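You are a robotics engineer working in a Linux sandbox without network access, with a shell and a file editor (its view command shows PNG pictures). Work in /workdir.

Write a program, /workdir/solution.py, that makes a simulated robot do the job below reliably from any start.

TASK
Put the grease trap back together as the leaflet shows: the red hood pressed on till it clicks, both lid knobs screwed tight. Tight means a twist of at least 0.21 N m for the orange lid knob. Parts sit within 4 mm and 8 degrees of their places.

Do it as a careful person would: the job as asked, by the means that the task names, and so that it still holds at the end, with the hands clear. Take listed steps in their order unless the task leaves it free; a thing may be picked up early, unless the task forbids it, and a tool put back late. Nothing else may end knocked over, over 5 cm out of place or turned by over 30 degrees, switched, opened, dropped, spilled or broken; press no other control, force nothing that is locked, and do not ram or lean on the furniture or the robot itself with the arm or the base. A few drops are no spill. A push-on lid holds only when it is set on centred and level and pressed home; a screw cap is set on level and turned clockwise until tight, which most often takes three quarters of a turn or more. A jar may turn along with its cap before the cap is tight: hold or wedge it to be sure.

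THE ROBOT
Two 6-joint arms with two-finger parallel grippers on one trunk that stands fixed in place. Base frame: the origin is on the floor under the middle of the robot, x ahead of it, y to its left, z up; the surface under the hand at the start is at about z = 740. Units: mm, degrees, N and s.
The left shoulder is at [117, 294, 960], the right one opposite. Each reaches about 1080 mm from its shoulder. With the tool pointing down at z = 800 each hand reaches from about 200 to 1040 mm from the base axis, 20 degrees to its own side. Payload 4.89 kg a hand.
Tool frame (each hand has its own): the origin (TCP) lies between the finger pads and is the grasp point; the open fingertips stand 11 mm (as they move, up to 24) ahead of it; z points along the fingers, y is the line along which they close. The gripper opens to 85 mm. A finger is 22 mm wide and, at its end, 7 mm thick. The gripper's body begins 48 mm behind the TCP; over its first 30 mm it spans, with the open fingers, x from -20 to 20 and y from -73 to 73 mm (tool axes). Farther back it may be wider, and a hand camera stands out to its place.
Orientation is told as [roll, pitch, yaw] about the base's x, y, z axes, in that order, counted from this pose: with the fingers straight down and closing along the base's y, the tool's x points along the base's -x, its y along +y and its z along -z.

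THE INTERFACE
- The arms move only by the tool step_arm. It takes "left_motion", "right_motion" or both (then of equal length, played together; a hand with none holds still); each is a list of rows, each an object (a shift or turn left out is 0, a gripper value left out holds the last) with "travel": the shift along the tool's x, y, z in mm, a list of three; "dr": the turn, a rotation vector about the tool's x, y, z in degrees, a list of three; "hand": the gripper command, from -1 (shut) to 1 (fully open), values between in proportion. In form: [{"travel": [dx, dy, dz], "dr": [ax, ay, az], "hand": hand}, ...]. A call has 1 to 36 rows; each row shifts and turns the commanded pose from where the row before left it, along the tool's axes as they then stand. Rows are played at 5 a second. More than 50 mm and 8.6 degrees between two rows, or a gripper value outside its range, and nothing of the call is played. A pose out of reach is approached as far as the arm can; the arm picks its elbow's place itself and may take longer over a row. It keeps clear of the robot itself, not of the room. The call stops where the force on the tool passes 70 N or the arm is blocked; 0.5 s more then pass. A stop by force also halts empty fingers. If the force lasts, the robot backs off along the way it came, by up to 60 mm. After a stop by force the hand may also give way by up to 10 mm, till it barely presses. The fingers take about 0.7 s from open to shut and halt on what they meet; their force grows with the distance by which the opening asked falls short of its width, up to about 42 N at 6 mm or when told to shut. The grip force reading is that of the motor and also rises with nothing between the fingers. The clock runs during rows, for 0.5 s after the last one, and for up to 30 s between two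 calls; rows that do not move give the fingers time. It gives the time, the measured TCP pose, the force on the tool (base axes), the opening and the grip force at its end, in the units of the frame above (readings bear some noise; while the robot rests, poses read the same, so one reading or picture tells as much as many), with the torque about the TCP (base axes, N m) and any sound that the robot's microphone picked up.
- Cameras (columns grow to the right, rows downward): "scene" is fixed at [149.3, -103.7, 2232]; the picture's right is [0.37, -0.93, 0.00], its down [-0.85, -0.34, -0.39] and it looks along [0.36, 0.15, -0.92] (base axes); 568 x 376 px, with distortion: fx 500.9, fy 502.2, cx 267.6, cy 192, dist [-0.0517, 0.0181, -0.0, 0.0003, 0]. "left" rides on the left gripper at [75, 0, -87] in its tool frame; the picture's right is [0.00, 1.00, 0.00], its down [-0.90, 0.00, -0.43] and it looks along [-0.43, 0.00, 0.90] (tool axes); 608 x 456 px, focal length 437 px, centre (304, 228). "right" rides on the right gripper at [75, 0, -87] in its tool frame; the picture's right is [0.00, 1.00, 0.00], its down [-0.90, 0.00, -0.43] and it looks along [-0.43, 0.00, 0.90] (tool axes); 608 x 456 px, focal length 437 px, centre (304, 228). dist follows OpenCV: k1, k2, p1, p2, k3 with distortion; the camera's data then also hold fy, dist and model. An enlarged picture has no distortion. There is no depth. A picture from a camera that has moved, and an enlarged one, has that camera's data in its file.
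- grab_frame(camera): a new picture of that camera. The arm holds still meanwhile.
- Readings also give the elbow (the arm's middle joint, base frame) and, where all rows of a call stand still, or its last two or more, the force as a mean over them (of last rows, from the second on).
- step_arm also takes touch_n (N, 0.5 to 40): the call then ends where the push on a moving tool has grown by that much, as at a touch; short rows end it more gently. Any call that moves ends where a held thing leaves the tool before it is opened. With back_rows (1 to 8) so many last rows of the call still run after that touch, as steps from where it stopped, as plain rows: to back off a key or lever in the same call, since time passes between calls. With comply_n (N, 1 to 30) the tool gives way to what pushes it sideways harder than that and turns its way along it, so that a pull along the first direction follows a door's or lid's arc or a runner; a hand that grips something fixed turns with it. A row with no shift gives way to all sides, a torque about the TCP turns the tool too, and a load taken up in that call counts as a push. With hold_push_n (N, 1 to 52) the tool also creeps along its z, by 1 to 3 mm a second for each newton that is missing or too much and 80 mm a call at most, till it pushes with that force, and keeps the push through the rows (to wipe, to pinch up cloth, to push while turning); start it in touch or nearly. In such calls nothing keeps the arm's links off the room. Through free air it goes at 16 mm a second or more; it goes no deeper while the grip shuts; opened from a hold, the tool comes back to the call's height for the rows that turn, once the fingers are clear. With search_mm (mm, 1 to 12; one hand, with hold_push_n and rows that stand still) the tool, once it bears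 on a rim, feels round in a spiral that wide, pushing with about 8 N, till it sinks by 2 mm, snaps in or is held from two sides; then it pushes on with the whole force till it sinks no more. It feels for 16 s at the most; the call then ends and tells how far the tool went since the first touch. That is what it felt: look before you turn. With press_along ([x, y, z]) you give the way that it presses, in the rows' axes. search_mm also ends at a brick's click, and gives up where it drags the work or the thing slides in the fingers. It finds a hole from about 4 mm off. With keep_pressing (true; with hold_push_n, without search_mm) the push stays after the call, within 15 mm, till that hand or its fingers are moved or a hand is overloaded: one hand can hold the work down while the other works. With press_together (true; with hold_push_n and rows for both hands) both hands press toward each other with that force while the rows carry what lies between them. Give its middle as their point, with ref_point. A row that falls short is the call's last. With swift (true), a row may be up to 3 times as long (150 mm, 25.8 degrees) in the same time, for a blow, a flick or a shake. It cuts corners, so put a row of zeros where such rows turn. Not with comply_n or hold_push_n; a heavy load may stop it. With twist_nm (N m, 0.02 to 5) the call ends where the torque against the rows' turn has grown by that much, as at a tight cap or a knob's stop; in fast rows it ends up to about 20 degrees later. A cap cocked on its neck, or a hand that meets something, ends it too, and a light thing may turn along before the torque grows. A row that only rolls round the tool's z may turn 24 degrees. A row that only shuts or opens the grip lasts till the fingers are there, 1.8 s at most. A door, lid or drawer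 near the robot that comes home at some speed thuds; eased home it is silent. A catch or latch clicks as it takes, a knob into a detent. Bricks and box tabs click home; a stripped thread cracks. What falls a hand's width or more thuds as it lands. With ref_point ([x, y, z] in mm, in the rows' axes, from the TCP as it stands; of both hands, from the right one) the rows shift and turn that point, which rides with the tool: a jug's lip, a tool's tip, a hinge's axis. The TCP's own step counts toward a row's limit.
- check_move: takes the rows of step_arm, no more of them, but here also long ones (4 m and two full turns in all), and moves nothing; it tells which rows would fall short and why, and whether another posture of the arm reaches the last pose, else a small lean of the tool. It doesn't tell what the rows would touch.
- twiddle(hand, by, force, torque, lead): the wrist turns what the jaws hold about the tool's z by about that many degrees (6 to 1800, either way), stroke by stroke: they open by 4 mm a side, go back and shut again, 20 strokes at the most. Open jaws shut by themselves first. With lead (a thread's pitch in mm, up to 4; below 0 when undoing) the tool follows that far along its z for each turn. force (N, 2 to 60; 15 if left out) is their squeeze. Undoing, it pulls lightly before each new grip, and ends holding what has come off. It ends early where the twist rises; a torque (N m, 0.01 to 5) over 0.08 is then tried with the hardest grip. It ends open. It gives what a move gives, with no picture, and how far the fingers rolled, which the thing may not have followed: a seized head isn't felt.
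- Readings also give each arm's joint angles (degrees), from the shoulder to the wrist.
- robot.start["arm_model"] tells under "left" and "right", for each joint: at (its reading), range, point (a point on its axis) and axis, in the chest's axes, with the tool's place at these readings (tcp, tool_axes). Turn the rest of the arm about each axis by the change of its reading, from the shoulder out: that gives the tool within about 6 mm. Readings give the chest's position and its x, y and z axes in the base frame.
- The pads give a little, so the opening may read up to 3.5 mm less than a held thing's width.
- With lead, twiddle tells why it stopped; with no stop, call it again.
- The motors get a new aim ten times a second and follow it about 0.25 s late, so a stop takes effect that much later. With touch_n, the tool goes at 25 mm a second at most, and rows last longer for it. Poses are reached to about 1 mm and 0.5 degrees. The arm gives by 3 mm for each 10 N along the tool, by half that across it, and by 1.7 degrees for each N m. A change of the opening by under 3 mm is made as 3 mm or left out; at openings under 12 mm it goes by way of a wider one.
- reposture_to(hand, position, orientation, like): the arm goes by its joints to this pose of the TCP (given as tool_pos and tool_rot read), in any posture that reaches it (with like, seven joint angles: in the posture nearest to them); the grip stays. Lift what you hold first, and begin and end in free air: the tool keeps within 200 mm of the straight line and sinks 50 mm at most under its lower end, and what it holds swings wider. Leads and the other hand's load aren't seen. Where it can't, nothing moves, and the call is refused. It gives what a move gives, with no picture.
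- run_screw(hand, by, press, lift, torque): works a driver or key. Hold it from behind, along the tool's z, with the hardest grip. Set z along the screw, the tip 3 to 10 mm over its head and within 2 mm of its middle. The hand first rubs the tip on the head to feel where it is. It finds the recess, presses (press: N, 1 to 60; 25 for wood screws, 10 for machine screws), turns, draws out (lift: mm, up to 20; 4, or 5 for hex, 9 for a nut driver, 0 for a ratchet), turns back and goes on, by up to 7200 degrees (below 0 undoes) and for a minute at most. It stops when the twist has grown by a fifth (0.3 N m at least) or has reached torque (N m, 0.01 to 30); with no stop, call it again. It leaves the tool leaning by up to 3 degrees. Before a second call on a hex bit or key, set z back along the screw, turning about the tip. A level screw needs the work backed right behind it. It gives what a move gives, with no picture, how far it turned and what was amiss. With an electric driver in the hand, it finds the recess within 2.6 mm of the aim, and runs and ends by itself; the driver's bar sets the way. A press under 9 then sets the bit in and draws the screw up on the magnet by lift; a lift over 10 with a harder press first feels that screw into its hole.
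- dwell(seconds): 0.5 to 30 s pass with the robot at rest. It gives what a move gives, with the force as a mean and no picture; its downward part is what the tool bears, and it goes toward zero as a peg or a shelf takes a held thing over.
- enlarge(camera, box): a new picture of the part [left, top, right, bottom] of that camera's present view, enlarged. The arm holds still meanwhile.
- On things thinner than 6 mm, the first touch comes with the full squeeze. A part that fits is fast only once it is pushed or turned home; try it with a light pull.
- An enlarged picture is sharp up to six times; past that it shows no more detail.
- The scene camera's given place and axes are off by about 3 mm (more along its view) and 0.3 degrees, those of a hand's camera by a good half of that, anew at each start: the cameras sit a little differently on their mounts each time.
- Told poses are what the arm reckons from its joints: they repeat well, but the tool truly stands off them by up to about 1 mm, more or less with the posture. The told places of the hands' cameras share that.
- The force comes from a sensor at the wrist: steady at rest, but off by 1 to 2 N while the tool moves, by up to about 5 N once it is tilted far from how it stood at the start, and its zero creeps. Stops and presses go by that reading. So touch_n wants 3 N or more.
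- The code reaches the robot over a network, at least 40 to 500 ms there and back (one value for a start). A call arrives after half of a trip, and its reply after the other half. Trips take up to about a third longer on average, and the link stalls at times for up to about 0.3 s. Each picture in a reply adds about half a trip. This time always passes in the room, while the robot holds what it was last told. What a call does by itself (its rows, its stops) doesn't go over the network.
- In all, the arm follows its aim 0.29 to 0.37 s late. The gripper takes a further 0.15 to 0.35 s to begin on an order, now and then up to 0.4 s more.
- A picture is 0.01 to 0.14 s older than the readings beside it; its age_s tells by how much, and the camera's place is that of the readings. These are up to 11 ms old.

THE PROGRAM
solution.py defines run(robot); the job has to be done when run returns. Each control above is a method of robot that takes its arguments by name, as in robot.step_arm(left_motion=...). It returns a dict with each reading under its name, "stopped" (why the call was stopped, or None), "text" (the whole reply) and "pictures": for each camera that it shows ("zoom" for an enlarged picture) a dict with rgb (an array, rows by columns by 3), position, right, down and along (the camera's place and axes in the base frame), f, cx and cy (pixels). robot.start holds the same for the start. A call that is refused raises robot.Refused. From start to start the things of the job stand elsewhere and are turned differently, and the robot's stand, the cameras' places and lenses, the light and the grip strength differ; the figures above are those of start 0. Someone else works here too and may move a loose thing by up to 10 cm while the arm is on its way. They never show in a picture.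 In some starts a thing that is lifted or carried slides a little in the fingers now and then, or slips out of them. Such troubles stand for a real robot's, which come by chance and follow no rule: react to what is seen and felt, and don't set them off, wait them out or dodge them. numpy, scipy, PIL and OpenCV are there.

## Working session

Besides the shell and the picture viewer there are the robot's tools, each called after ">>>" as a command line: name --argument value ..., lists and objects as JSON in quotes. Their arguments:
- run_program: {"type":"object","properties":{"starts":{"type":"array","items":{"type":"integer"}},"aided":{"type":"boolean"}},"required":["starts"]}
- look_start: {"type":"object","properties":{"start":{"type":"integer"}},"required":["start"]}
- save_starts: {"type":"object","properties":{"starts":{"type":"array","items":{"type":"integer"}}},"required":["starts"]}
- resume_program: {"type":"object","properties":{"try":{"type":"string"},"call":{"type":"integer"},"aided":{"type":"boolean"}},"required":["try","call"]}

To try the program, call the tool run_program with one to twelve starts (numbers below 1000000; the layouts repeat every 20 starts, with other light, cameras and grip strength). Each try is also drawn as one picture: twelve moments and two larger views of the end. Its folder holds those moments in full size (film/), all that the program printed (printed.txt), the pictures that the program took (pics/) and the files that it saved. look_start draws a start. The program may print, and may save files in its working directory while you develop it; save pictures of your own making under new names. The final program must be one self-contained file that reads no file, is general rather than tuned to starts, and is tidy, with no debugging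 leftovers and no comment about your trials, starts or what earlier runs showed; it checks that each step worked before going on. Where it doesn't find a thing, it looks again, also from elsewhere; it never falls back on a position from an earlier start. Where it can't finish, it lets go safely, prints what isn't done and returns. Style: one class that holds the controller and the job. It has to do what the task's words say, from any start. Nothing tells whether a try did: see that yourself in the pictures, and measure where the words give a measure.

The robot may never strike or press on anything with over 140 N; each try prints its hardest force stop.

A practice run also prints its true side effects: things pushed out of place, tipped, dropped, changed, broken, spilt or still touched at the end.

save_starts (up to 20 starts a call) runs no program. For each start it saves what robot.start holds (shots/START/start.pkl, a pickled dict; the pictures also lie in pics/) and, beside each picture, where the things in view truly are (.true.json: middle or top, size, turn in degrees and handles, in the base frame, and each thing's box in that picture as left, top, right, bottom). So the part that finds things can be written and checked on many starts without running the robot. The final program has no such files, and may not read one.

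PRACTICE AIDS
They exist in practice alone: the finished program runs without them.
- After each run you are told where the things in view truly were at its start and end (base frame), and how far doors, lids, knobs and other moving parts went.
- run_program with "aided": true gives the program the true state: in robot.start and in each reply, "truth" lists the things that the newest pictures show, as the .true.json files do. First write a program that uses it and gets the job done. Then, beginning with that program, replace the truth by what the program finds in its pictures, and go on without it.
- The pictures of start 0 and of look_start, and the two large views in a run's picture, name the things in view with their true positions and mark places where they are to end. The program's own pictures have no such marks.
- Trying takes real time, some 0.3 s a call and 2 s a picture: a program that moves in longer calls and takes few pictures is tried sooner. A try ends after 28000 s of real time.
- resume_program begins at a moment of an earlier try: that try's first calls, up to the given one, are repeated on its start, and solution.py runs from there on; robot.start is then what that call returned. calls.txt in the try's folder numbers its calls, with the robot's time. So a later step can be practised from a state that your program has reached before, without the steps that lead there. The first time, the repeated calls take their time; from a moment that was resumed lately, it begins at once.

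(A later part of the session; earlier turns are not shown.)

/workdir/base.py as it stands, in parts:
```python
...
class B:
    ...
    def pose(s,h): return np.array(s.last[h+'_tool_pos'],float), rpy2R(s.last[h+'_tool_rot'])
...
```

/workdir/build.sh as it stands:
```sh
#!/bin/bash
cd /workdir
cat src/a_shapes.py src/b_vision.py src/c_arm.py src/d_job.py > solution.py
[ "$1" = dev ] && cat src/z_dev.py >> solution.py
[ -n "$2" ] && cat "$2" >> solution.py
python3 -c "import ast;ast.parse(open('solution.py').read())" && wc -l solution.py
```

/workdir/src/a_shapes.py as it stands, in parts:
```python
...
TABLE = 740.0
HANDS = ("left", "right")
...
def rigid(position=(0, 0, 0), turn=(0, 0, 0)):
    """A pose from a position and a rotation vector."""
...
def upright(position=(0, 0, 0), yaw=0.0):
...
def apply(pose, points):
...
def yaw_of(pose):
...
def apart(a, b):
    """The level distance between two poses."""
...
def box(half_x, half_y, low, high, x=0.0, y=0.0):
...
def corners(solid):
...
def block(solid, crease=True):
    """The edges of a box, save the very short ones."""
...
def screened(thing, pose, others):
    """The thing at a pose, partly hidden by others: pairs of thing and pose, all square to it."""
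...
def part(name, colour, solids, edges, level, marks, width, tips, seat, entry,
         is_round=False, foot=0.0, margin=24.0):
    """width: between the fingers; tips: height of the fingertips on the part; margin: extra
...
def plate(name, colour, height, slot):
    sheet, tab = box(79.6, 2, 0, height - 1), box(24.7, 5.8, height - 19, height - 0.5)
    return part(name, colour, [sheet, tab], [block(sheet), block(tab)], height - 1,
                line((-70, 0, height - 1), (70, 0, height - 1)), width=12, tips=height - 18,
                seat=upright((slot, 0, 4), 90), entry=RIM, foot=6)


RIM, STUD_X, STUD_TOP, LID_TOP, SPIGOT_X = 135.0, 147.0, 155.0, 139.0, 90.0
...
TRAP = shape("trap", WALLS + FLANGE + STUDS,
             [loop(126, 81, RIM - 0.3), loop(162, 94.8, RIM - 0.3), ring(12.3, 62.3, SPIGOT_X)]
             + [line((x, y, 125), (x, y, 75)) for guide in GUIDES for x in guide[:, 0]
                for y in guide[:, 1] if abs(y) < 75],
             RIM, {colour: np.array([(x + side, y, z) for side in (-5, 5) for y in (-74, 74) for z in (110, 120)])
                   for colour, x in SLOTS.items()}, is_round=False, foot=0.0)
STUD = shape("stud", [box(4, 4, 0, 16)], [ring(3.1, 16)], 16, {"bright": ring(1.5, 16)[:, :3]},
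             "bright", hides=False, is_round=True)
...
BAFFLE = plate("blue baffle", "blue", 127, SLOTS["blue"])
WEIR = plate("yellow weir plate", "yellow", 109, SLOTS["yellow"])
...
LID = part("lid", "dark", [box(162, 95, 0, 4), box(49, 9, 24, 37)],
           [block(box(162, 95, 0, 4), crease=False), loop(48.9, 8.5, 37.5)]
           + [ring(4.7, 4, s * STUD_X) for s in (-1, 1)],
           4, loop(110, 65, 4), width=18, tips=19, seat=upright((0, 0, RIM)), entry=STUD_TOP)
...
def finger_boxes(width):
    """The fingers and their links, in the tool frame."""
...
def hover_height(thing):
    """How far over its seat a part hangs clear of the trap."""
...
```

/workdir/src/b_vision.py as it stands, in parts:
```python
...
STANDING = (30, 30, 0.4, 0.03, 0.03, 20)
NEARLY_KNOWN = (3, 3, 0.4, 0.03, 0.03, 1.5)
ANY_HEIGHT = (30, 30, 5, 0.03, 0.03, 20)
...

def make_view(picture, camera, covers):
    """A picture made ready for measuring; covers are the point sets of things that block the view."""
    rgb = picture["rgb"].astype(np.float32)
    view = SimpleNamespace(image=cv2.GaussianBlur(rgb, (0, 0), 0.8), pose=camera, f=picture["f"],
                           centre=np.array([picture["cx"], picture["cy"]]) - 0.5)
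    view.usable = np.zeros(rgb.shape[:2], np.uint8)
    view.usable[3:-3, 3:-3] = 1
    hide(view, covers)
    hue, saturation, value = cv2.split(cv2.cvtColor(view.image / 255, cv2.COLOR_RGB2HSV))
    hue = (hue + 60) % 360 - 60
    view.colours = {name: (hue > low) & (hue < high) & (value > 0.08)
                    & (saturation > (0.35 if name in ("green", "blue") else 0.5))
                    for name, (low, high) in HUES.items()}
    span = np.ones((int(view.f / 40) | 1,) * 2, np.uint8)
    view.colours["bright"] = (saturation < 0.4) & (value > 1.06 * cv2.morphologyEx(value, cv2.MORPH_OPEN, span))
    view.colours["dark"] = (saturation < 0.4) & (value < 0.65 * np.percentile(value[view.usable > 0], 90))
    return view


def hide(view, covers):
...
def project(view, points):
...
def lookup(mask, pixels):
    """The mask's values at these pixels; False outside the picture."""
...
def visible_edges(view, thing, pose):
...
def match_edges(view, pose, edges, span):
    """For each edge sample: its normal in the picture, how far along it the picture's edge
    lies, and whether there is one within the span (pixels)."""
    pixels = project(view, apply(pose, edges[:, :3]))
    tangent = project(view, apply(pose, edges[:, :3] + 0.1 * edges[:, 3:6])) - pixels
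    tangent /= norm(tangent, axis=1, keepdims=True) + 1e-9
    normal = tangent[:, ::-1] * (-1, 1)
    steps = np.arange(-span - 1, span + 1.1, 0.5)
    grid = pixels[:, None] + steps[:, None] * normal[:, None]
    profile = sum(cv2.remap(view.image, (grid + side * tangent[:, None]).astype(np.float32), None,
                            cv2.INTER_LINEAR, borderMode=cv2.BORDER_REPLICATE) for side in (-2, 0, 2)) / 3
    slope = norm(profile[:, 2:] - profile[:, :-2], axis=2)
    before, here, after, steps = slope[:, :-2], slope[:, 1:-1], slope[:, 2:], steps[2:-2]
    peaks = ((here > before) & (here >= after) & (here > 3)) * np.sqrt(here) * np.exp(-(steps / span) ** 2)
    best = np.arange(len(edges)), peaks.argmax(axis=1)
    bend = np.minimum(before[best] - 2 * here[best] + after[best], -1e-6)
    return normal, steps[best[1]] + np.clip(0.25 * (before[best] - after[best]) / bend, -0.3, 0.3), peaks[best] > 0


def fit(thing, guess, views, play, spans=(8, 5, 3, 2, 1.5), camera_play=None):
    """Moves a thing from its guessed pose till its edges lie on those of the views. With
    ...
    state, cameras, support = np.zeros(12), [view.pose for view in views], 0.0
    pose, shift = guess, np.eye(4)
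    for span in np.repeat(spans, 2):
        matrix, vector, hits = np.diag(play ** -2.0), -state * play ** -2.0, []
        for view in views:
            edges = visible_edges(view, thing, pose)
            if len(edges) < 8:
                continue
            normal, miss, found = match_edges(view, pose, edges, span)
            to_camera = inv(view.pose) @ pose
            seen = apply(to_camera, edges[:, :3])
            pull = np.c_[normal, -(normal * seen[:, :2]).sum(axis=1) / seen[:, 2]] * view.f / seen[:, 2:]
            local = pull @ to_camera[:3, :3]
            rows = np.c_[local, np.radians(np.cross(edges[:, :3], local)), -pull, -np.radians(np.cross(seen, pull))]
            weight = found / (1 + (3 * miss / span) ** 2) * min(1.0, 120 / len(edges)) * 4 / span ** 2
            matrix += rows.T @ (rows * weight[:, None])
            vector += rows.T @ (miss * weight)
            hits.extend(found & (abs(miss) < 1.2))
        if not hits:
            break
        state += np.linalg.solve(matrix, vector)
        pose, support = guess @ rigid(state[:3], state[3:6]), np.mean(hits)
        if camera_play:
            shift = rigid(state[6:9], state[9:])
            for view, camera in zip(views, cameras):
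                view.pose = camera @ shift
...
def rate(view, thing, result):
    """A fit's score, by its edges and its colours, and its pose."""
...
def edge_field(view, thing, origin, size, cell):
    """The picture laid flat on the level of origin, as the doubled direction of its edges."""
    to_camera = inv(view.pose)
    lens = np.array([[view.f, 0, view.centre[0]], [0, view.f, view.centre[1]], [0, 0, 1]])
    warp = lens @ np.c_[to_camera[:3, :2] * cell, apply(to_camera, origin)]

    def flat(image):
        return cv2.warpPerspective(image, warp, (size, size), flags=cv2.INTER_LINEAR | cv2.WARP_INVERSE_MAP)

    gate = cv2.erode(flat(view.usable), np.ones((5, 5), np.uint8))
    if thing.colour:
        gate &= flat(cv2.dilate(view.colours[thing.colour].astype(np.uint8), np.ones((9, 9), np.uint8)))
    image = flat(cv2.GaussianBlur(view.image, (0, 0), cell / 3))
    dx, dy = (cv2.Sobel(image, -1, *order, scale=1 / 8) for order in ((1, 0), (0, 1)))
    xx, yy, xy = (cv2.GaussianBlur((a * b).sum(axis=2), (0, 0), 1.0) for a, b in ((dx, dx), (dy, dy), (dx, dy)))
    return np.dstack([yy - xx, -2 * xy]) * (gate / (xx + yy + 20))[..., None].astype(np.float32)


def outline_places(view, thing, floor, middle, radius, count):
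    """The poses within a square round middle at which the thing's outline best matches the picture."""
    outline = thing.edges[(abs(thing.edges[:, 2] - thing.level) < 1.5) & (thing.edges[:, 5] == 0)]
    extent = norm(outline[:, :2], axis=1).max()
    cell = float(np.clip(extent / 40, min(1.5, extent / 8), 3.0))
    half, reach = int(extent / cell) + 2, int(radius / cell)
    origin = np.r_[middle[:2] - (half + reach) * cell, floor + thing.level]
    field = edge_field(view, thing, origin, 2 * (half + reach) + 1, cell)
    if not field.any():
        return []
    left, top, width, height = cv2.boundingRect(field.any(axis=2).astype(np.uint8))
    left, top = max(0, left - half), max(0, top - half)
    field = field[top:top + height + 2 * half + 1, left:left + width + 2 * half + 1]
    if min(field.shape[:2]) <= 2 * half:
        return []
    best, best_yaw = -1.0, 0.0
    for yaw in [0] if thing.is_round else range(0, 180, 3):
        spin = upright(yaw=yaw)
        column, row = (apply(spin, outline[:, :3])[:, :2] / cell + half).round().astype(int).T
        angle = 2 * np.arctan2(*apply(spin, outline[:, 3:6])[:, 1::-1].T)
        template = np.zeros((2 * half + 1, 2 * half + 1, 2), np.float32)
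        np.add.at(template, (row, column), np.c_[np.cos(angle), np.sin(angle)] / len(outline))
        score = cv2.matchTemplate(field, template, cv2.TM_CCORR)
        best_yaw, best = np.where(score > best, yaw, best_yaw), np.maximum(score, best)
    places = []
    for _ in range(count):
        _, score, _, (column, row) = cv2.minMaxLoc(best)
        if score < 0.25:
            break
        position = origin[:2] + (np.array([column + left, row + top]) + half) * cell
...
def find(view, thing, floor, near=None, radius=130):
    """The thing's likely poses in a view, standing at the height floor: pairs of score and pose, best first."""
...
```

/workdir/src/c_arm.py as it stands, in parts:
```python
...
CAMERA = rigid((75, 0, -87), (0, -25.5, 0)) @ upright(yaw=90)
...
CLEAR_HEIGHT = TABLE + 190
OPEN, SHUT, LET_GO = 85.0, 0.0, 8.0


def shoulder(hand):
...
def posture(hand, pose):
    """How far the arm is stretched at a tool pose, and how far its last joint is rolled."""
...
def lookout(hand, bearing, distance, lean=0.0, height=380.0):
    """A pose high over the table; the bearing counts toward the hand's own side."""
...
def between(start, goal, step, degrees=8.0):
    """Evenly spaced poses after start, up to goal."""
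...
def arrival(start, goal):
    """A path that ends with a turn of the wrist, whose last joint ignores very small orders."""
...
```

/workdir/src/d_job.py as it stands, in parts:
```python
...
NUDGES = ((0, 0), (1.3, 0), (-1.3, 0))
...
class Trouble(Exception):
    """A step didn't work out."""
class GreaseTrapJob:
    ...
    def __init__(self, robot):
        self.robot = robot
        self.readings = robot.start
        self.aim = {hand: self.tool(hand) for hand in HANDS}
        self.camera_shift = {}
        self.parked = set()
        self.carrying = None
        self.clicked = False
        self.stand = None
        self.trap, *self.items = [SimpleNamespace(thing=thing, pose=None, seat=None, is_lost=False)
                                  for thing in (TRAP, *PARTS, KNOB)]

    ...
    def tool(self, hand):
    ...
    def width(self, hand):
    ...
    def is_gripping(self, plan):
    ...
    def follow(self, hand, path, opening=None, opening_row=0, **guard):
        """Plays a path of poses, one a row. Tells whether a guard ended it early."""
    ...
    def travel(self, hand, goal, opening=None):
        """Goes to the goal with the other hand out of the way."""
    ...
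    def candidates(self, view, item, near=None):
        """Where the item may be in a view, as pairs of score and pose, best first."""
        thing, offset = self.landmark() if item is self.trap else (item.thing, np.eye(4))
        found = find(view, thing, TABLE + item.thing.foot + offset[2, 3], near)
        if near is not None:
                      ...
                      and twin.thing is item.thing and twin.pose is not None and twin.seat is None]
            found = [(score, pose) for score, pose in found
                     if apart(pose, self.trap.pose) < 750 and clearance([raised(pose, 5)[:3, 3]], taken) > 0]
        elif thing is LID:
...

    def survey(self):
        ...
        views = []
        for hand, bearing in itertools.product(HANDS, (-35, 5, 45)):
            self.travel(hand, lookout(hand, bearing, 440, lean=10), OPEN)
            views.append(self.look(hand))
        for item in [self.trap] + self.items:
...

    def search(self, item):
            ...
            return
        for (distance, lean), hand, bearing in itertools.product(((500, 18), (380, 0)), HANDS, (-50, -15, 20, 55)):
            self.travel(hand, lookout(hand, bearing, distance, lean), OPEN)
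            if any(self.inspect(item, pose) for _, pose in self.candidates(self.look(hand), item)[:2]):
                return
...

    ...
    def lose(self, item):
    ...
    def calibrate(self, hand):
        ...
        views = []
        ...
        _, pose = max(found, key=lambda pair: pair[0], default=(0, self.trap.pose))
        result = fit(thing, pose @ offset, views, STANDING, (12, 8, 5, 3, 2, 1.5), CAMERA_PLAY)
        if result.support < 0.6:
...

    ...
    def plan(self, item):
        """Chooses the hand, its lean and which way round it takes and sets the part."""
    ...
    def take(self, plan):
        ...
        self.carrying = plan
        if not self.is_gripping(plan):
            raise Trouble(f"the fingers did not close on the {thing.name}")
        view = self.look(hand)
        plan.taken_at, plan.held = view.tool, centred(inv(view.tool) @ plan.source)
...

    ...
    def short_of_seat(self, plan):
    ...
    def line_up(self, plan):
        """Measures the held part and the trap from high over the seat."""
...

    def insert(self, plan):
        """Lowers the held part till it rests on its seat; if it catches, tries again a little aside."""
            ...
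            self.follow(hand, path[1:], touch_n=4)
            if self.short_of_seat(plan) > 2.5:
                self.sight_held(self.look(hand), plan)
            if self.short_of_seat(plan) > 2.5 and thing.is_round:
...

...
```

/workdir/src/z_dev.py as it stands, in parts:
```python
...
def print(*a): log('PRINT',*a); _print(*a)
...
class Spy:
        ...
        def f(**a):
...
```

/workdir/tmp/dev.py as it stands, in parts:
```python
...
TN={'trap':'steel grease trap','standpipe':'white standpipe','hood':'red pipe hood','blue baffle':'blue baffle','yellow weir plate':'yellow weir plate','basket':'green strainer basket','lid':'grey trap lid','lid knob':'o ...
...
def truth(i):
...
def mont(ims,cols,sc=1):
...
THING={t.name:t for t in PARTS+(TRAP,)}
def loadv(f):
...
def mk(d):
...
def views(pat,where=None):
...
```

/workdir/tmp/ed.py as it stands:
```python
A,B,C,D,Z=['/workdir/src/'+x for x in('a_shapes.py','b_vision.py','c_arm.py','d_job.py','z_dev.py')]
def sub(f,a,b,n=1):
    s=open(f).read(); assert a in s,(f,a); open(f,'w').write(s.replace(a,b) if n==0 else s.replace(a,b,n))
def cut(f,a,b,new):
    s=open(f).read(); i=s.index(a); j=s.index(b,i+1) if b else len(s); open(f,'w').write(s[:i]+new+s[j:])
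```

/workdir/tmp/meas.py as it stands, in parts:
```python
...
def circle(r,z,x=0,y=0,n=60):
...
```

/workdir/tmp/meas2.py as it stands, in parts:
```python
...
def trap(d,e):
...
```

View /workdir/tmp/m.png

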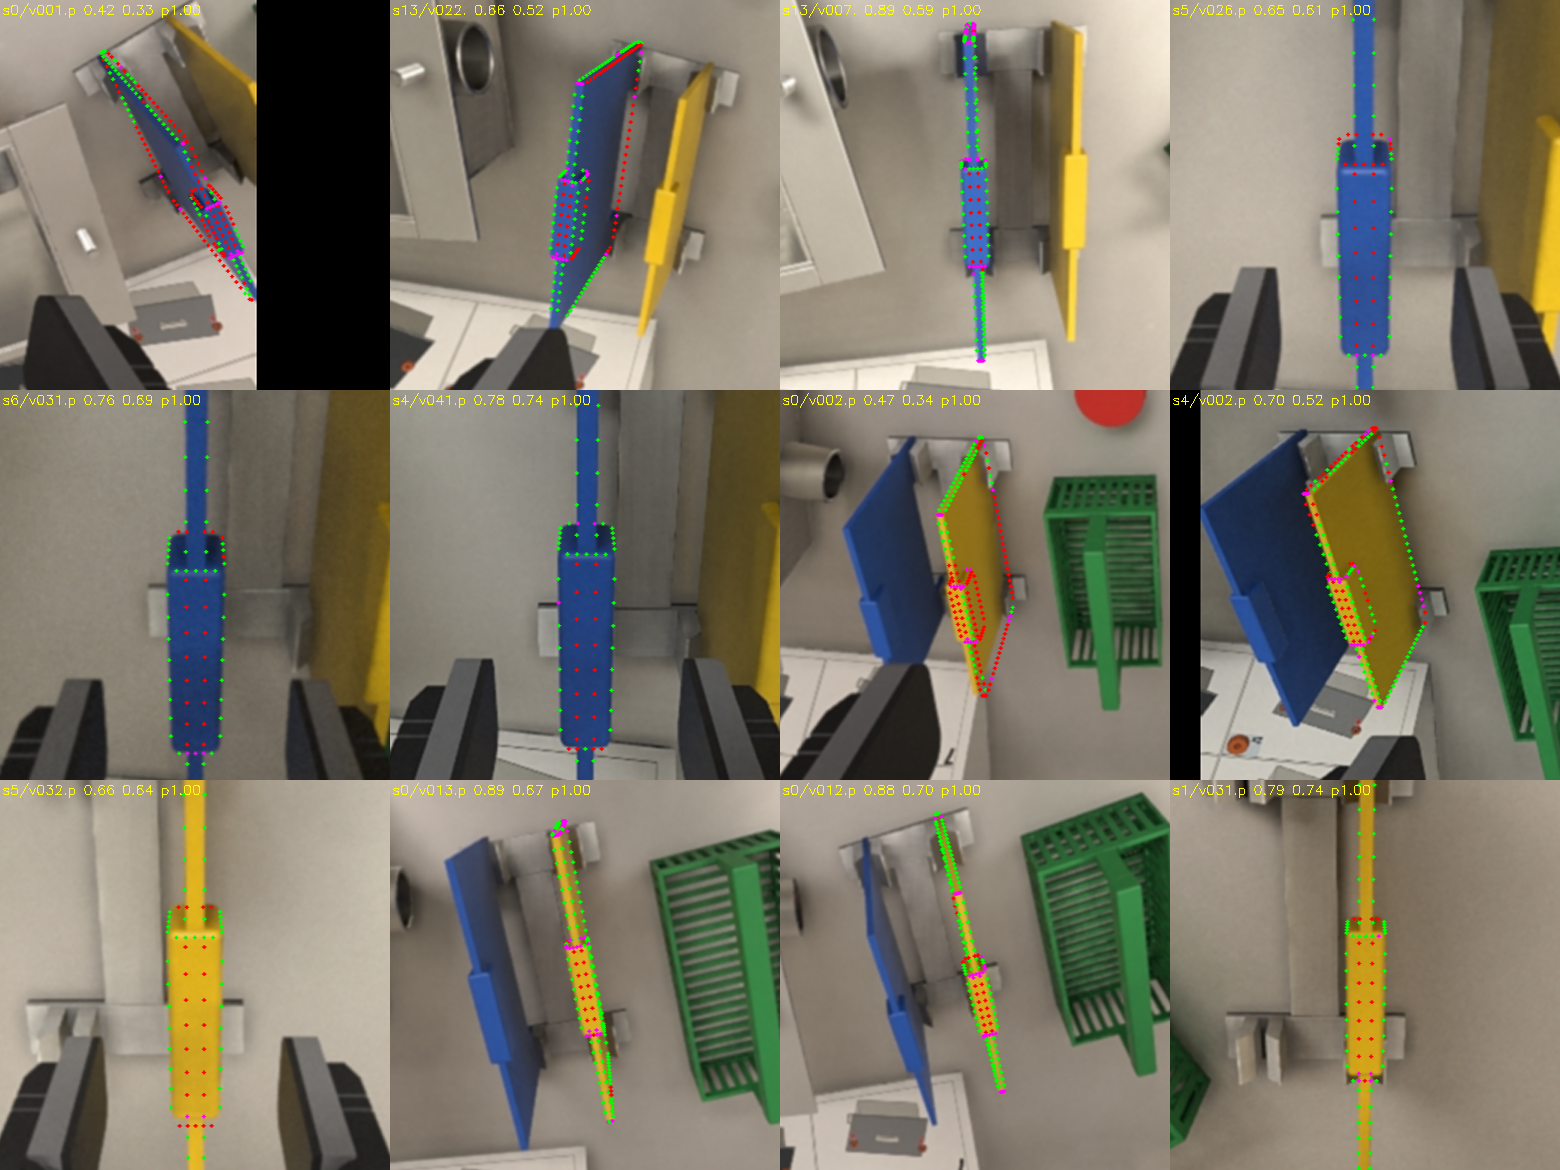

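```bash
cd /workdir; cat > tmp/e1.py <<'E'
exec(open('tmp/ed.py').read())
sub(A,'''    return part(name, colour, [sheet, tab], [block(sheet), block(tab)], height - 1,''',
'''    rim = [edge for edge in block(sheet) if abs(edge[0]) > tab[1, 0] or edge[2] < tab[0, 2]]
    return part(name, colour, [sheet, tab], [rim, block(tab)], height - 1,''')
sub(B,'''def make_view(picture''','''def edge_directions(image, blur, faint):
    """The doubled direction of a picture's edges: of length 1 where they run clear and straight."""
    dx, dy = (cv2.Sobel(image, -1, *order, scale=1 / 8) for order in ((1, 0), (0, 1)))
    xx, yy, xy = (cv2.GaussianBlur((a * b).sum(axis=2), (0, 0), blur) for a, b in ((dx, dx), (dy, dy), (dx, dy)))
    return np.dstack([yy - xx, -2 * xy]) / (xx + yy + faint)[..., None]


def doubled(directions):
    angle = 2 * np.arctan2(directions[:, 1], directions[:, 0])
    return np.c_[np.cos(angle), np.sin(angle)]


def make_view(picture''')
sub(B,'''    view.usable = np.zeros(''','''    view.directions = edge_directions(view.image, 1.5, 0.01)
    view.usable = np.zeros(''')
sub(B,'''    lies, and whether there is one within the span (pixels)."""''','''    lies, whether there is one within the span (pixels), and whether the two truly agree."""''')
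sub(B,'''    return normal, steps[best[1]] + np.clip(0.25 * (before[best] - after[best]) / bend, -0.3, 0.3), peaks[best] > 0
''','''    miss, found = steps[best[1]] + np.clip(0.25 * (before[best] - after[best]) / bend, -0.3, 0.3), peaks[best] > 0
    column, row = pixels.round().astype(int).T
    is_parallel = (view.directions[row, column] * doubled(tangent)).sum(axis=1) > 0.35
    return normal, miss, found, found & (abs(miss) < 1.2) & is_parallel
''')
sub(B,'normal, miss, found = match_edges','normal, miss, found, agrees = match_edges')
sub(B,'hits.extend(found & (abs(miss) < 1.2))','hits.extend(agrees)')
cut(B,'''    image = flat(cv2.GaussianBlur(view.image''','''\n\ndef outline_places''','''    return edge_directions(flat(cv2.GaussianBlur(view.image, (0, 0), cell / 3)), 1.0, 20) * gate[..., None]
''')
sub(B,'''        angle = 2 * np.arctan2(*apply(spin, outline[:, 3:6])[:, 1::-1].T)
''','')
sub(B,'np.c_[np.cos(angle), np.sin(angle)] / len(outline))','doubled(apply(spin, outline[:, 3:6])) / len(outline))')
E
python3 tmp/e1.py; cat > tmp/q6.py <<'E'
exec(open('tmp/dev.py').read())
import matplotlib; matplotlib.use('Agg'); import matplotlib.pyplot as plt
plt.figure(figsize=(12,7))
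col=dict(zip(TN.values(),'k c r b y g gray orange'.split()))
for i in range(20):
    for t in truth(i):
        if t['name'] in col: plt.plot(-t['centre'][1],t['centre'][0],'o',color=col[t['name']],ms=5)
for h in HANDS:
    plt.plot(-shoulder(h)[1],60,'k+')
    for (d,l),bs,c in(((440,10),(-35,5,45),'m'),):
      for b in bs:
        C=lookout(h,b,d,l)@CAMERA; P=[]
        for u,v in((-290,-215),(290,-215),(290,60),(-290,60),(-290,-215)):
            r=C[:3,:3]@[u,v,437]; P.append(C[:3,3]+r*(780-C[2,3])/r[2])
        P=np.array(P); plt.plot(-P[:,1],P[:,0],c,lw=.5)
plt.axis('equal'); plt.grid(); plt.savefig('tmp/m.png',dpi=90,bbox_inches='tight')
E
python3 tmp/q6.py
```

```text
Traceback (most recent call last):
  File "/workdir/tmp/q6.py", line 2, in <module>
    import matplotlib; matplotlib.use('Agg'); import matplotlib.pyplot as plt
    ^^^^^^^^^^^^^^^^^
ModuleNotFoundError: No module named 'matplotlib'
```

View /workdir/tmp/m.png

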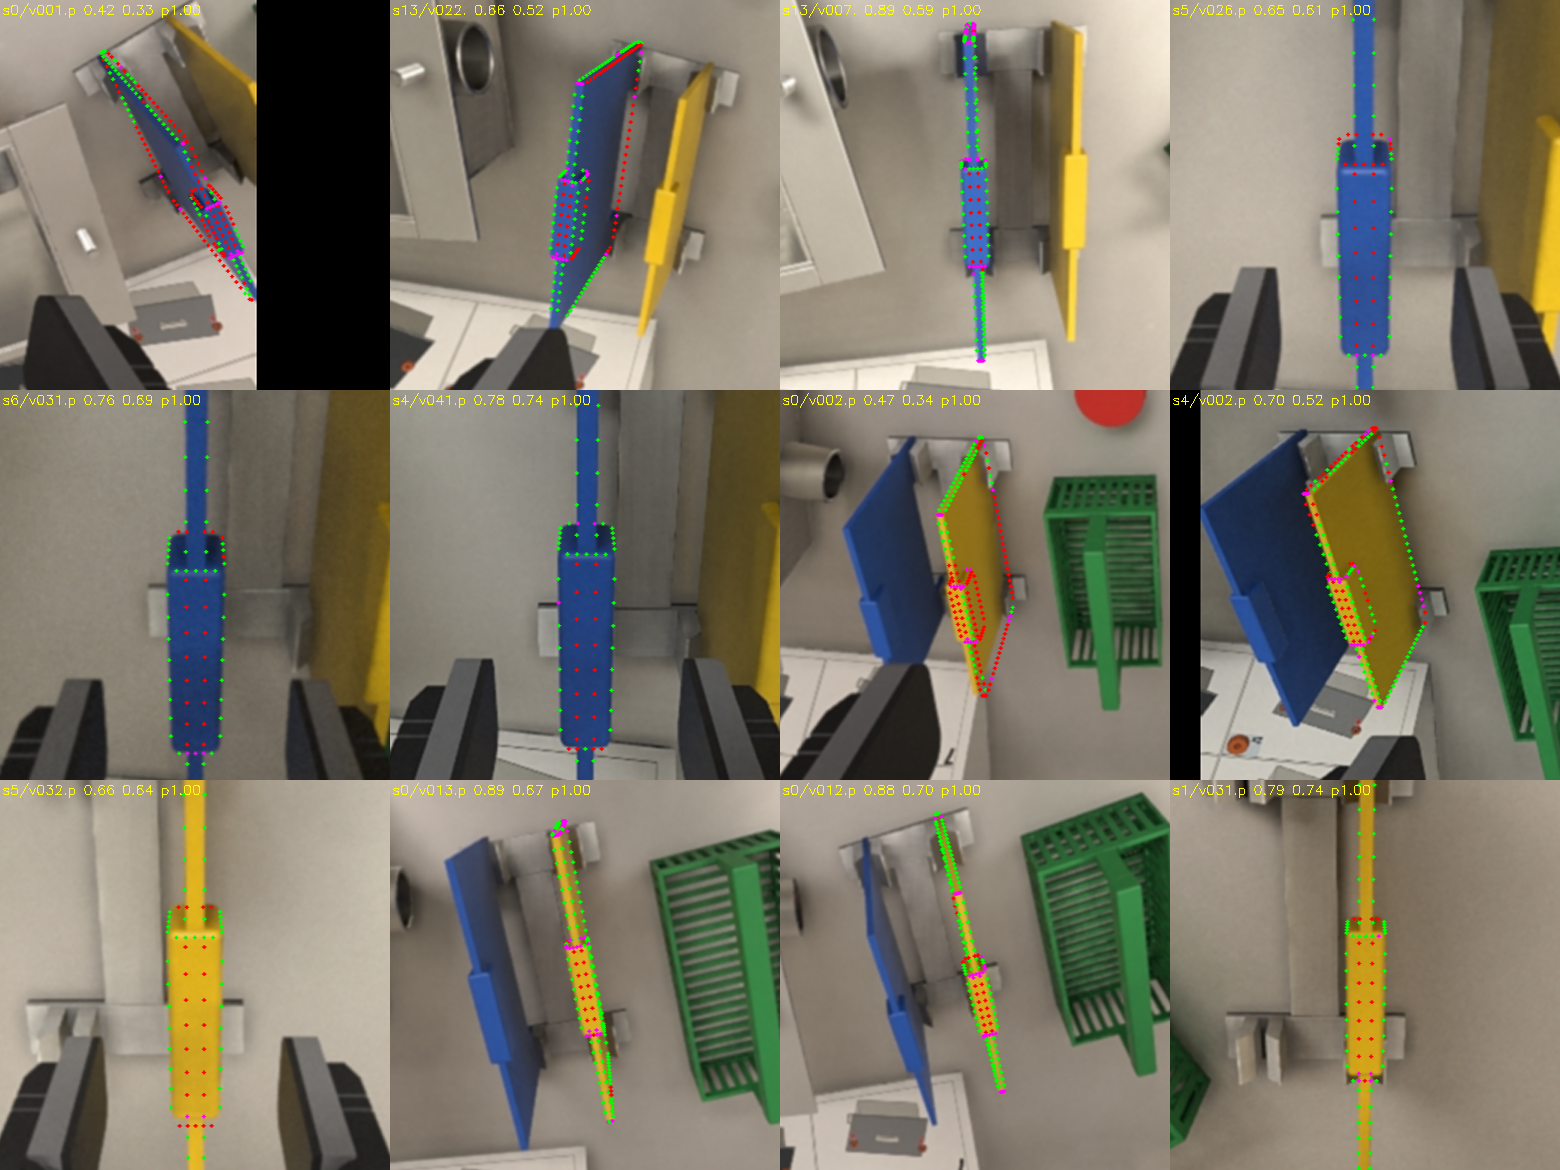

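```bash
cd /workdir; cat > tmp/q6.py <<'E'
exec(open('tmp/dev.py').read())
im=np.full((520,1000,3),255,np.uint8)
px=lambda p:(int(500-p[1]*.4),int(470-p[0]*.4))
col=dict(zip(TN.values(),[(0,0,0),(200,200,0),(0,0,255),(255,0,0),(0,200,220),(0,160,0),(150,150,150),(0,120,255)]))
for i in range(20):
    for t in truth(i):
        if t['name'] in col: cv2.circle(im,px(t['centre']),3,col[t['name']],-1)
for h in HANDS:
    cv2.drawMarker(im,px(shoulder(h)),(0,0,0))
    for (d,l),bs,c in eval(sys.argv[1]):
      for b in bs:
        C=lookout(h,b,d,l)@CAMERA; P=[]
        for u,v in((-280,-205),(280,-205),(280,50),(100,50),(100,200),(-100,200),(-100,50),(-280,50)):
            r=C[:3,:3]@[u,v,437]; P.append(px(C[:3,3]+r*(780-C[2,3])/r[2]))
        if h=='left': cv2.polylines(im,[np.array(P)],True,c,1)
cv2.imwrite('tmp/m.png',im)
E
python3 tmp/q6.py "[((440,10),(-35,5,45),(255,0,255)),((340,-10),(-55,0,55),(0,180,0))]"
```

```text
(no output)
```

View /workdir/tmp/m.png

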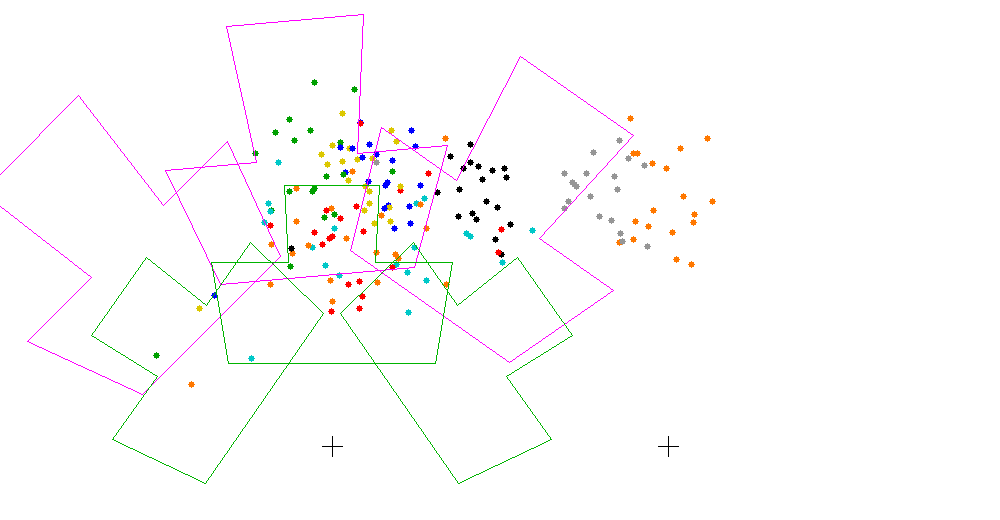

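```bash
cd /workdir; cat > tmp/q7.py <<'E'
exec(open('tmp/dev.py').read())
rng=np.random.default_rng(0)
P=np.array([t['centre'][:2] for i in range(20) for t in truth(i) if t['name'] in TN.values()])
Q=np.vstack([P+rng.normal(0,70,P.shape) for _ in range(10)])
Q=np.vstack([Q,Q*[1,-1]])
def cover(rings):
    n=np.zeros(len(Q))
    for h in HANDS:
        for d,l,bs in rings:
            for b in bs:
                T=lookout(h,b,d,l)
                v=make_view(dict(rgb=np.zeros((456,608,3)),f=437,cx=304,cy=228),T@CAMERA,[apply(T,corners(s)) for s in finger_boxes(85)])
                ok=np.ones(len(Q),bool)
                for o in((25,25,0),(-25,25,60),(25,-25,60),(-25,-25,0)):
                    X=np.c_[Q,np.full(len(Q),740)]+o; ok&=lookup(v.usable,project(v,X))&(norm(X-v.pose[:3,3],axis=1)<750)
                n+=ok
    return [round((n>=k).mean(),3) for k in(1,2,3)],round(max(posture('left',lookout('left',0,d,l))[0] for d,l,_ in rings))
B=(-50,-15,20,55)
for r in([(440,10,(-35,5,45))],[(380,-10,B),(560,5,B)],[(360,-10,B),(540,0,B)],[(360,-10,B),(560,0,(-45,-20,5,30))],[(360,-10,(-45,0,45)),(560,0,(-45,-20,5,30))],[(360,-12,(-45,0,45)),(520,0,(-45,-15,15,45))],[(360,-10,(-45,-5,35)),(580,-5,(-45,-20,5,30))],[(360,-10,(-45,-15,15,45)),(580,0,(-45,-15,15,45))]):
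    print(r,cover(r))
E
python3 tmp/q7.py
```

```text
[(440, 10, (-35, 5, 45))] ([np.float64(0.845), np.float64(0.358), np.float64(0.03)], 471)
[(380, -10, (-50, -15, 20, 55)), (560, 5, (-50, -15, 20, 55))] ([np.float64(0.966), np.float64(0.786), np.float64(0.443)], 577)
[(360, -10, (-50, -15, 20, 55)), (540, 0, (-50, -15, 20, 55))] ([np.float64(0.937), np.float64(0.718), np.float64(0.415)], 584)
[(360, -10, (-50, -15, 20, 55)), (560, 0, (-45, -20, 5, 30))] ([np.float64(0.979), np.float64(0.831), np.float64(0.508)], 599)
[(360, -10, (-45, 0, 45)), (560, 0, (-45, -20, 5, 30))] ([np.float64(0.977), np.float64(0.781), np.float64(0.46)], 599)
[(360, -12, (-45, 0, 45)), (520, 0, (-45, -15, 15, 45))] ([np.float64(0.937), np.float64(0.706), np.float64(0.385)], 569)
[(360, -10, (-45, -5, 35)), (580, -5, (-45, -20, 5, 30))] ([np.float64(0.963), np.float64(0.779), np.float64(0.432)], 636)
[(360, -10, (-45, -15, 15, 45)), (580, 0, (-45, -15, 15, 45))] ([np.float64(0.956), np.float64(0.812), np.float64(0.475)], 614)
```

```bash
cd /workdir; cat > tmp/e2.py <<'E'
exec(open('tmp/ed.py').read())
sub(C,'''OPEN, SHUT, LET_GO = 85.0, 0.0, 8.0
''','''OPEN, SHUT, LET_GO = 85.0, 0.0, 8.0
LOOKOUTS = ((-45, 360, -10), (0, 360, -10), (45, 360, -10), (30, 560, 0), (5, 560, 0), (-20, 560, 0), (-45, 560, 0))
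''')
cut(D,'''        for hand, bearing in itertools.product(HANDS, (-35''','''            views.append''','''        for hand, place in itertools.product(HANDS, LOOKOUTS):
            self.travel(hand, lookout(hand, *place), OPEN)
''')
cut(D,'''        for (distance, lean), hand, bearing in''','''            if any(self.inspect''','''        for aside, hand, (bearing, distance, lean) in itertools.product((-1, 1), HANDS, LOOKOUTS):
            self.travel(hand, lookout(hand, bearing + 10 * aside, distance, lean + 8 * aside), OPEN)
''')
sub(D,'''        result = fit(thing, pose @ offset, views, STANDING,''','''        pose = upright((*pose[:2, 3], TABLE), yaw_of(pose))
        result = fit(thing, pose @ offset, views, STANDING,''')
sub(D,'seat=None, is_lost=False)','seat=None, is_lost=False, empty=[])')
sub(D,'''            found = [(score, pose) for score, pose in found
''','''            taken += [(pose, np.array([box(8, 8, -10, 20)])) for pose in item.empty]
            found = [(score, pose) for score, pose in found
''')
sub(D,'''        if not self.is_gripping(plan):
            raise Trouble(f"the fingers did not close on the {thing.name}")
''','''        if self.width(hand) < 2:
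            plan.item.empty.append(plan.source)
        if not self.is_gripping(plan):
            self.lose(plan.item)
''')
# slanted entry
cut(D,'''    def insert(self, plan):''','''            if self.short_of_seat(plan) > 2.5:
''','''    def way_in(self, plan, nudge):
        """The tool's path from over the seat to just past it: slow where the part enters and where it lands."""
        hand, thing = plan.hand, plan.thing
        seat = rigid((self.trap.pose @ plan.seat)[:3, :2] @ nudge) @ self.trap.pose @ plan.target
        entry, side = thing.entry - plan.seat[2, 3], 0

        def tool_at(height, shift=0.0, slant=0.0):
            return seat @ rigid((side * shift, 0, height), (0, side * slant, 0)) @ inv(plan.held)

        if thing in (BAFFLE, WEIR):  # One corner goes in first and then slides down its wall.
            side = -np.sign(seat[:3, 0] @ (seat[:3, 3] - shoulder(hand)))
            stations = [(tool_at(entry + 12, -3, 3), 0), (tool_at(entry, -3, 3), 2), (tool_at(entry, 1.3, 3), 1.5),
                        (tool_at(entry - 6, 1.3, 3), 1.2), (tool_at(entry - 14), 1.2)]
        else:
            stations = [(tool_at(hover_height(thing)), 0), (tool_at(entry + 4), 5), (tool_at(max(entry - 9, 4)), 1.2)]
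        path = [stations[0][0]]
        for pose, step in stations[1:] + [(tool_at(4), 5), (tool_at(-7), 1.2)]:
            path += between(path[-1], pose, step, 0.5)
        return path

    def insert(self, plan):
        """Lowers the held part till it rests on its seat; if it catches, tries again a little aside."""
        hand, thing = plan.hand, plan.thing
        for nudge in NUDGES:
            self.line_up(plan)
            path = self.way_in(plan, nudge)
            self.follow(hand, arrival(self.aim[hand], path[0]))
            self.follow(hand, path[1:], touch_n=4)
''')
sub(D,'if thing in (BAFFLE, WEIR):','if thing is BAFFLE or thing is WEIR:')
E
python3 tmp/e2.py; ./build.sh dev
cat > tmp/q8.py <<'E'
# re-score recorded views with the present vision code
exec(open('tmp/dev.py').read())
from multiprocessing import Pool
cv2.setNumThreads(1)
def job(f):
    d=loadv(f); st=int(f.split('_start')[1].split('/')[0]); out=[]
    T=d.truth or []
    if isinstance(T,dict): T=T['things']
    where=[k for k in('sight_source','sits','line_up','inspect','calibrate','survey','search') if k in d.stack]
    if not where: return out
    where=where[0]; v=mk(d); todo=[n for n,p,s in d.items if s is None]
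    inn=[(THING[n],s) for n,p,s in d.items if s is not None]
    if where=='line_up':
        if d.hold[0]=='lid': return out
        hide(v,[apply(d.tool@d.hold[1],corners(s+[[-2],[2]])) for s in THING[d.hold[0]].solids])
        th,off=(LID,LID.seat) if d.hold[0]=='lid knob' else (screened(TRAP,np.eye(4),inn),np.eye(4))
        out.append(('line_up',d.hold[0],True,fit(th,d.trap@off,[v],NEARLY_KNOWN).support,f))
        if d.hold[0]=='lid knob':
            p=min((d.trap@rigid((s*STUD_X,0,LID_TOP)) for s in(-1,1)),key=lambda p:apart(p,d.tool))
            out.append(('stud','',True,fit(STUD,p,[v],NEARLY_KNOWN,(4,3,2,1.5)).support,f))
        return out
    if where=='sits':
        if not todo or todo[0]=='lid knob': return out
        th=THING[todo[0]]
        if todo[0]=='standpipe' or 1:
            around=[(t,a) for t,a in [(TRAP,np.eye(4))]+inn if not t.is_round]
            s=screened(th,th.seat,around); out.append(('sits',th.name,True,rate(v,s,fit(s,d.trap@th.seat,[v],ANY_HEIGHT))[0],f))
        return out
    names=list(THING) if not inn and where in('survey','search','inspect') else [todo[0]] if where=='sight_source' else []
    for name in names:
        th=THING[name]; ts=[t for t in T+truth(st) if t['name']==TN[name]]; seen=False
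        for sc,pose in find(v,th,TABLE+th.foot):
            err=min(norm(pose[:2,3]-t['centre'][:2]) for t in ts)
            if err<5 and not seen: out.append((where,name,True,sc,f)); seen=True
            if err>60: out.append(('false',name,False,sc,f))
    return out
if __name__=='__main__':
    fs=sorted(glob.glob(sys.argv[1]+'/v[0-9]*.pkl'))
    R=[x for o in Pool(2).map(job,fs) for x in o]; pickle.dump(R,open('tmp/q8.pkl','wb'))
    for k in sorted({x[:2] for x in R}):
        s=np.sort([x[3] for x in R if x[:2]==k]).round(2)
        print(k,len(s),'top',s[-4:]) if k[0]=='false' else print(k,len(s),'low',s[:4],'med',np.median(s).round(2))
E
time OMP_NUM_THREADS=1 OPENBLAS_NUM_THREADS=1 python3 tmp/q8.py 'runs/017_start*'
```

```text
1141 solution.py
('false', 'basket') 146 top [0.36 0.37 0.42 0.42]
('false', 'blue baffle') 152 top [0.4  0.42 0.5  0.53]
('false', 'hood') 17 top [0.2  0.21 0.29 0.44]
('false', 'lid') 348 top [0.41 0.43 0.44 0.46]
('false', 'lid knob') 29 top [0.35 0.4  0.46 0.53]
('false', 'standpipe') 597 top [0.48 0.5  0.51 0.54]
('false', 'trap') 34 top [0.14 0.16 0.2  0.24]
('false', 'yellow weir plate') 225 top [0.5  0.51 0.51 0.54]
('inspect', 'basket') 5 low [0.53 0.64 0.72 0.76] med 0.72
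('inspect', 'blue baffle') 9 low [0.47 0.52 0.55 0.61] med 0.64
('inspect', 'hood') 7 low [0.81 0.85 0.87 0.9 ] med 0.9
('inspect', 'lid') 3 low [0.69 0.95 0.99] med 0.95
('inspect', 'lid knob') 10 low [0.95 0.96 0.96 0.98] med 0.98
('inspect', 'standpipe') 8 low [0.37 0.41 0.44 0.51] med 0.74
('inspect', 'trap') 2 low [0.47 0.68] med 0.57
('inspect', 'yellow weir plate') 10 low [0.22 0.29 0.33 0.64] med 0.7
('line_up', 'basket') 5 low [0.87 0.89 0.91 0.97] med 0.91
('line_up', 'blue baffle') 10 low [0.88 0.91 0.94 0.94] med 0.94
('line_up', 'hood') 5 low [0.87 0.93 0.95 0.99] med 0.95
('line_up', 'lid knob') 10 low [0.66 0.73 0.78 0.78] med 0.8
('line_up', 'standpipe') 5 low [0.97 0.97 0.98 0.99] med 0.98
('line_up', 'yellow weir plate') 7 low [0.86 0.87 0.88 0.9 ] med 0.9
('sight_source', 'basket') 10 low [0.18 0.52 0.54 0.55] med 0.72
('sight_source', 'blue baffle') 12 low [0.57 0.67 0.73 0.84] med 0.86
('sight_source', 'hood') 10 low [0.85 0.85 0.85 0.91] med 0.92
('sight_source', 'lid') 5 low [0.88 0.91 0.92 0.94] med 0.92
('sight_source', 'lid knob') 20 low [0.9  0.93 0.95 0.96] med 0.98
('sight_source', 'standpipe') 12 low [0.76 0.85 0.86 0.89] med 0.93
('sight_source', 'yellow weir plate') 10 low [0.29 0.79 0.82 0.85] med 0.88
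('sits', 'basket') 5 low [0.81 0.88 0.9  0.94] med 0.9
('sits', 'blue baffle') 6 low [0.61 0.67 0.71 0.73] med 0.72
('sits', 'hood') 5 low [0.82 0.88 0.89 0.9 ] med 0.89
('sits', 'lid') 5 low [0.73 0.84 0.86 0.88] med 0.86
('sits', 'standpipe') 5 low [0.91 0.91 0.95 0.95] med 0.95
('sits', 'yellow weir plate') 5 low [0.67 0.71 0.73 0.77] med 0.73
('stud', '') 10 low [0.19 0.5  0.56 0.62] med 0.75
('survey', 'basket') 13 low [0.54 0.57 0.72 0.77] med 0.81
('survey', 'blue baffle') 15 low [0.2  0.35 0.47 0.54] med 0.63
('survey', 'hood') 12 low [0.6  0.85 0.89 0.91] med 0.91
('survey', 'lid') 21 low [0.46 0.63 0.67 0.75] med 0.88
('survey', 'lid knob') 24 low [0.72 0.73 0.78 0.84] med 0.94
('survey', 'standpipe') 14 low [0.71 0.91 0.92 0.92] med 0.96
('survey', 'trap') 17 low [0.65 0.75 0.79 0.85] med 0.87
('survey', 'yellow weir plate') 13 low [0.38 0.41 0.52 0.69] med 0.71
real	1m18.167s
user	2m22.615s
sys	0m2.555s
```

```bash
cd /workdir; cat >> tmp/dev.py <<'E'
def show(v,th,pose,label='',z=1,r=None):
    e=visible_edges(v,th,pose); n,miss,found,ok=match_edges(v,pose,e,2)
    u=project(v,[apply(pose,[0,0,th.top*.7])])[0] if r else np.array([304,228.]); r=r or 228
    M=np.array([[z,0,z*(r-u[0])],[0,z,z*(r-u[1])]],float)
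    im=cv2.warpAffine(v.image[:,:,::-1].astype(np.uint8),M,(int(2*r*z),)*2,flags=cv2.INTER_CUBIC)
    for q,a,k in zip(project(v,apply(pose,e[:,:3])),ok,found&(abs(miss)<1.2)):
        cv2.circle(im,tuple(((M@[*q,1])*16).astype(int)),24,(255,255,0) if a else (255,0,255) if k else (0,0,255),-1,cv2.LINE_AA,4)
    cv2.putText(im,label,(2,14),0,0.45,(0,255,255),1); return im
E
cat > tmp/q9.py <<'E'
exec(open('tmp/dev.py').read())
R=pickle.load(open('tmp/q8.pkl','rb')); ims=[]
for k,n in((('sight_source','basket'),3),(('sight_source','yellow weir plate'),1),(('sight_source','blue baffle'),1),(('stud',''),3)):
    for x in sorted([x for x in R if x[:2]==k],key=lambda x:x[3])[:n]:
        d=loadv(x[4]); v=mk(d)
        if k[0]=='stud':
            p=min((d.trap@rigid((s*STUD_X,0,LID_TOP)) for s in(-1,1)),key=lambda p:apart(p,d.tool)); r=fit(STUD,p,[v],NEARLY_KNOWN,(4,3,2,1.5))
            ims.append(show(v,STUD,r.pose,'%s %.2f'%(x[4][9:22],r.support),6,38))
        else:
            th=THING[k[1]]; p=[p for n,p,s in d.items if n==k[1]][0]; r=fit(th,p,[v],STANDING)
            ims.append(show(v,th,r.pose,'%s %.2f %.2f'%(x[4][9:22],x[3],r.support)))
mont(ims,4,0.85)
E
python3 tmp/q9.py
```

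```text
(no output)
```

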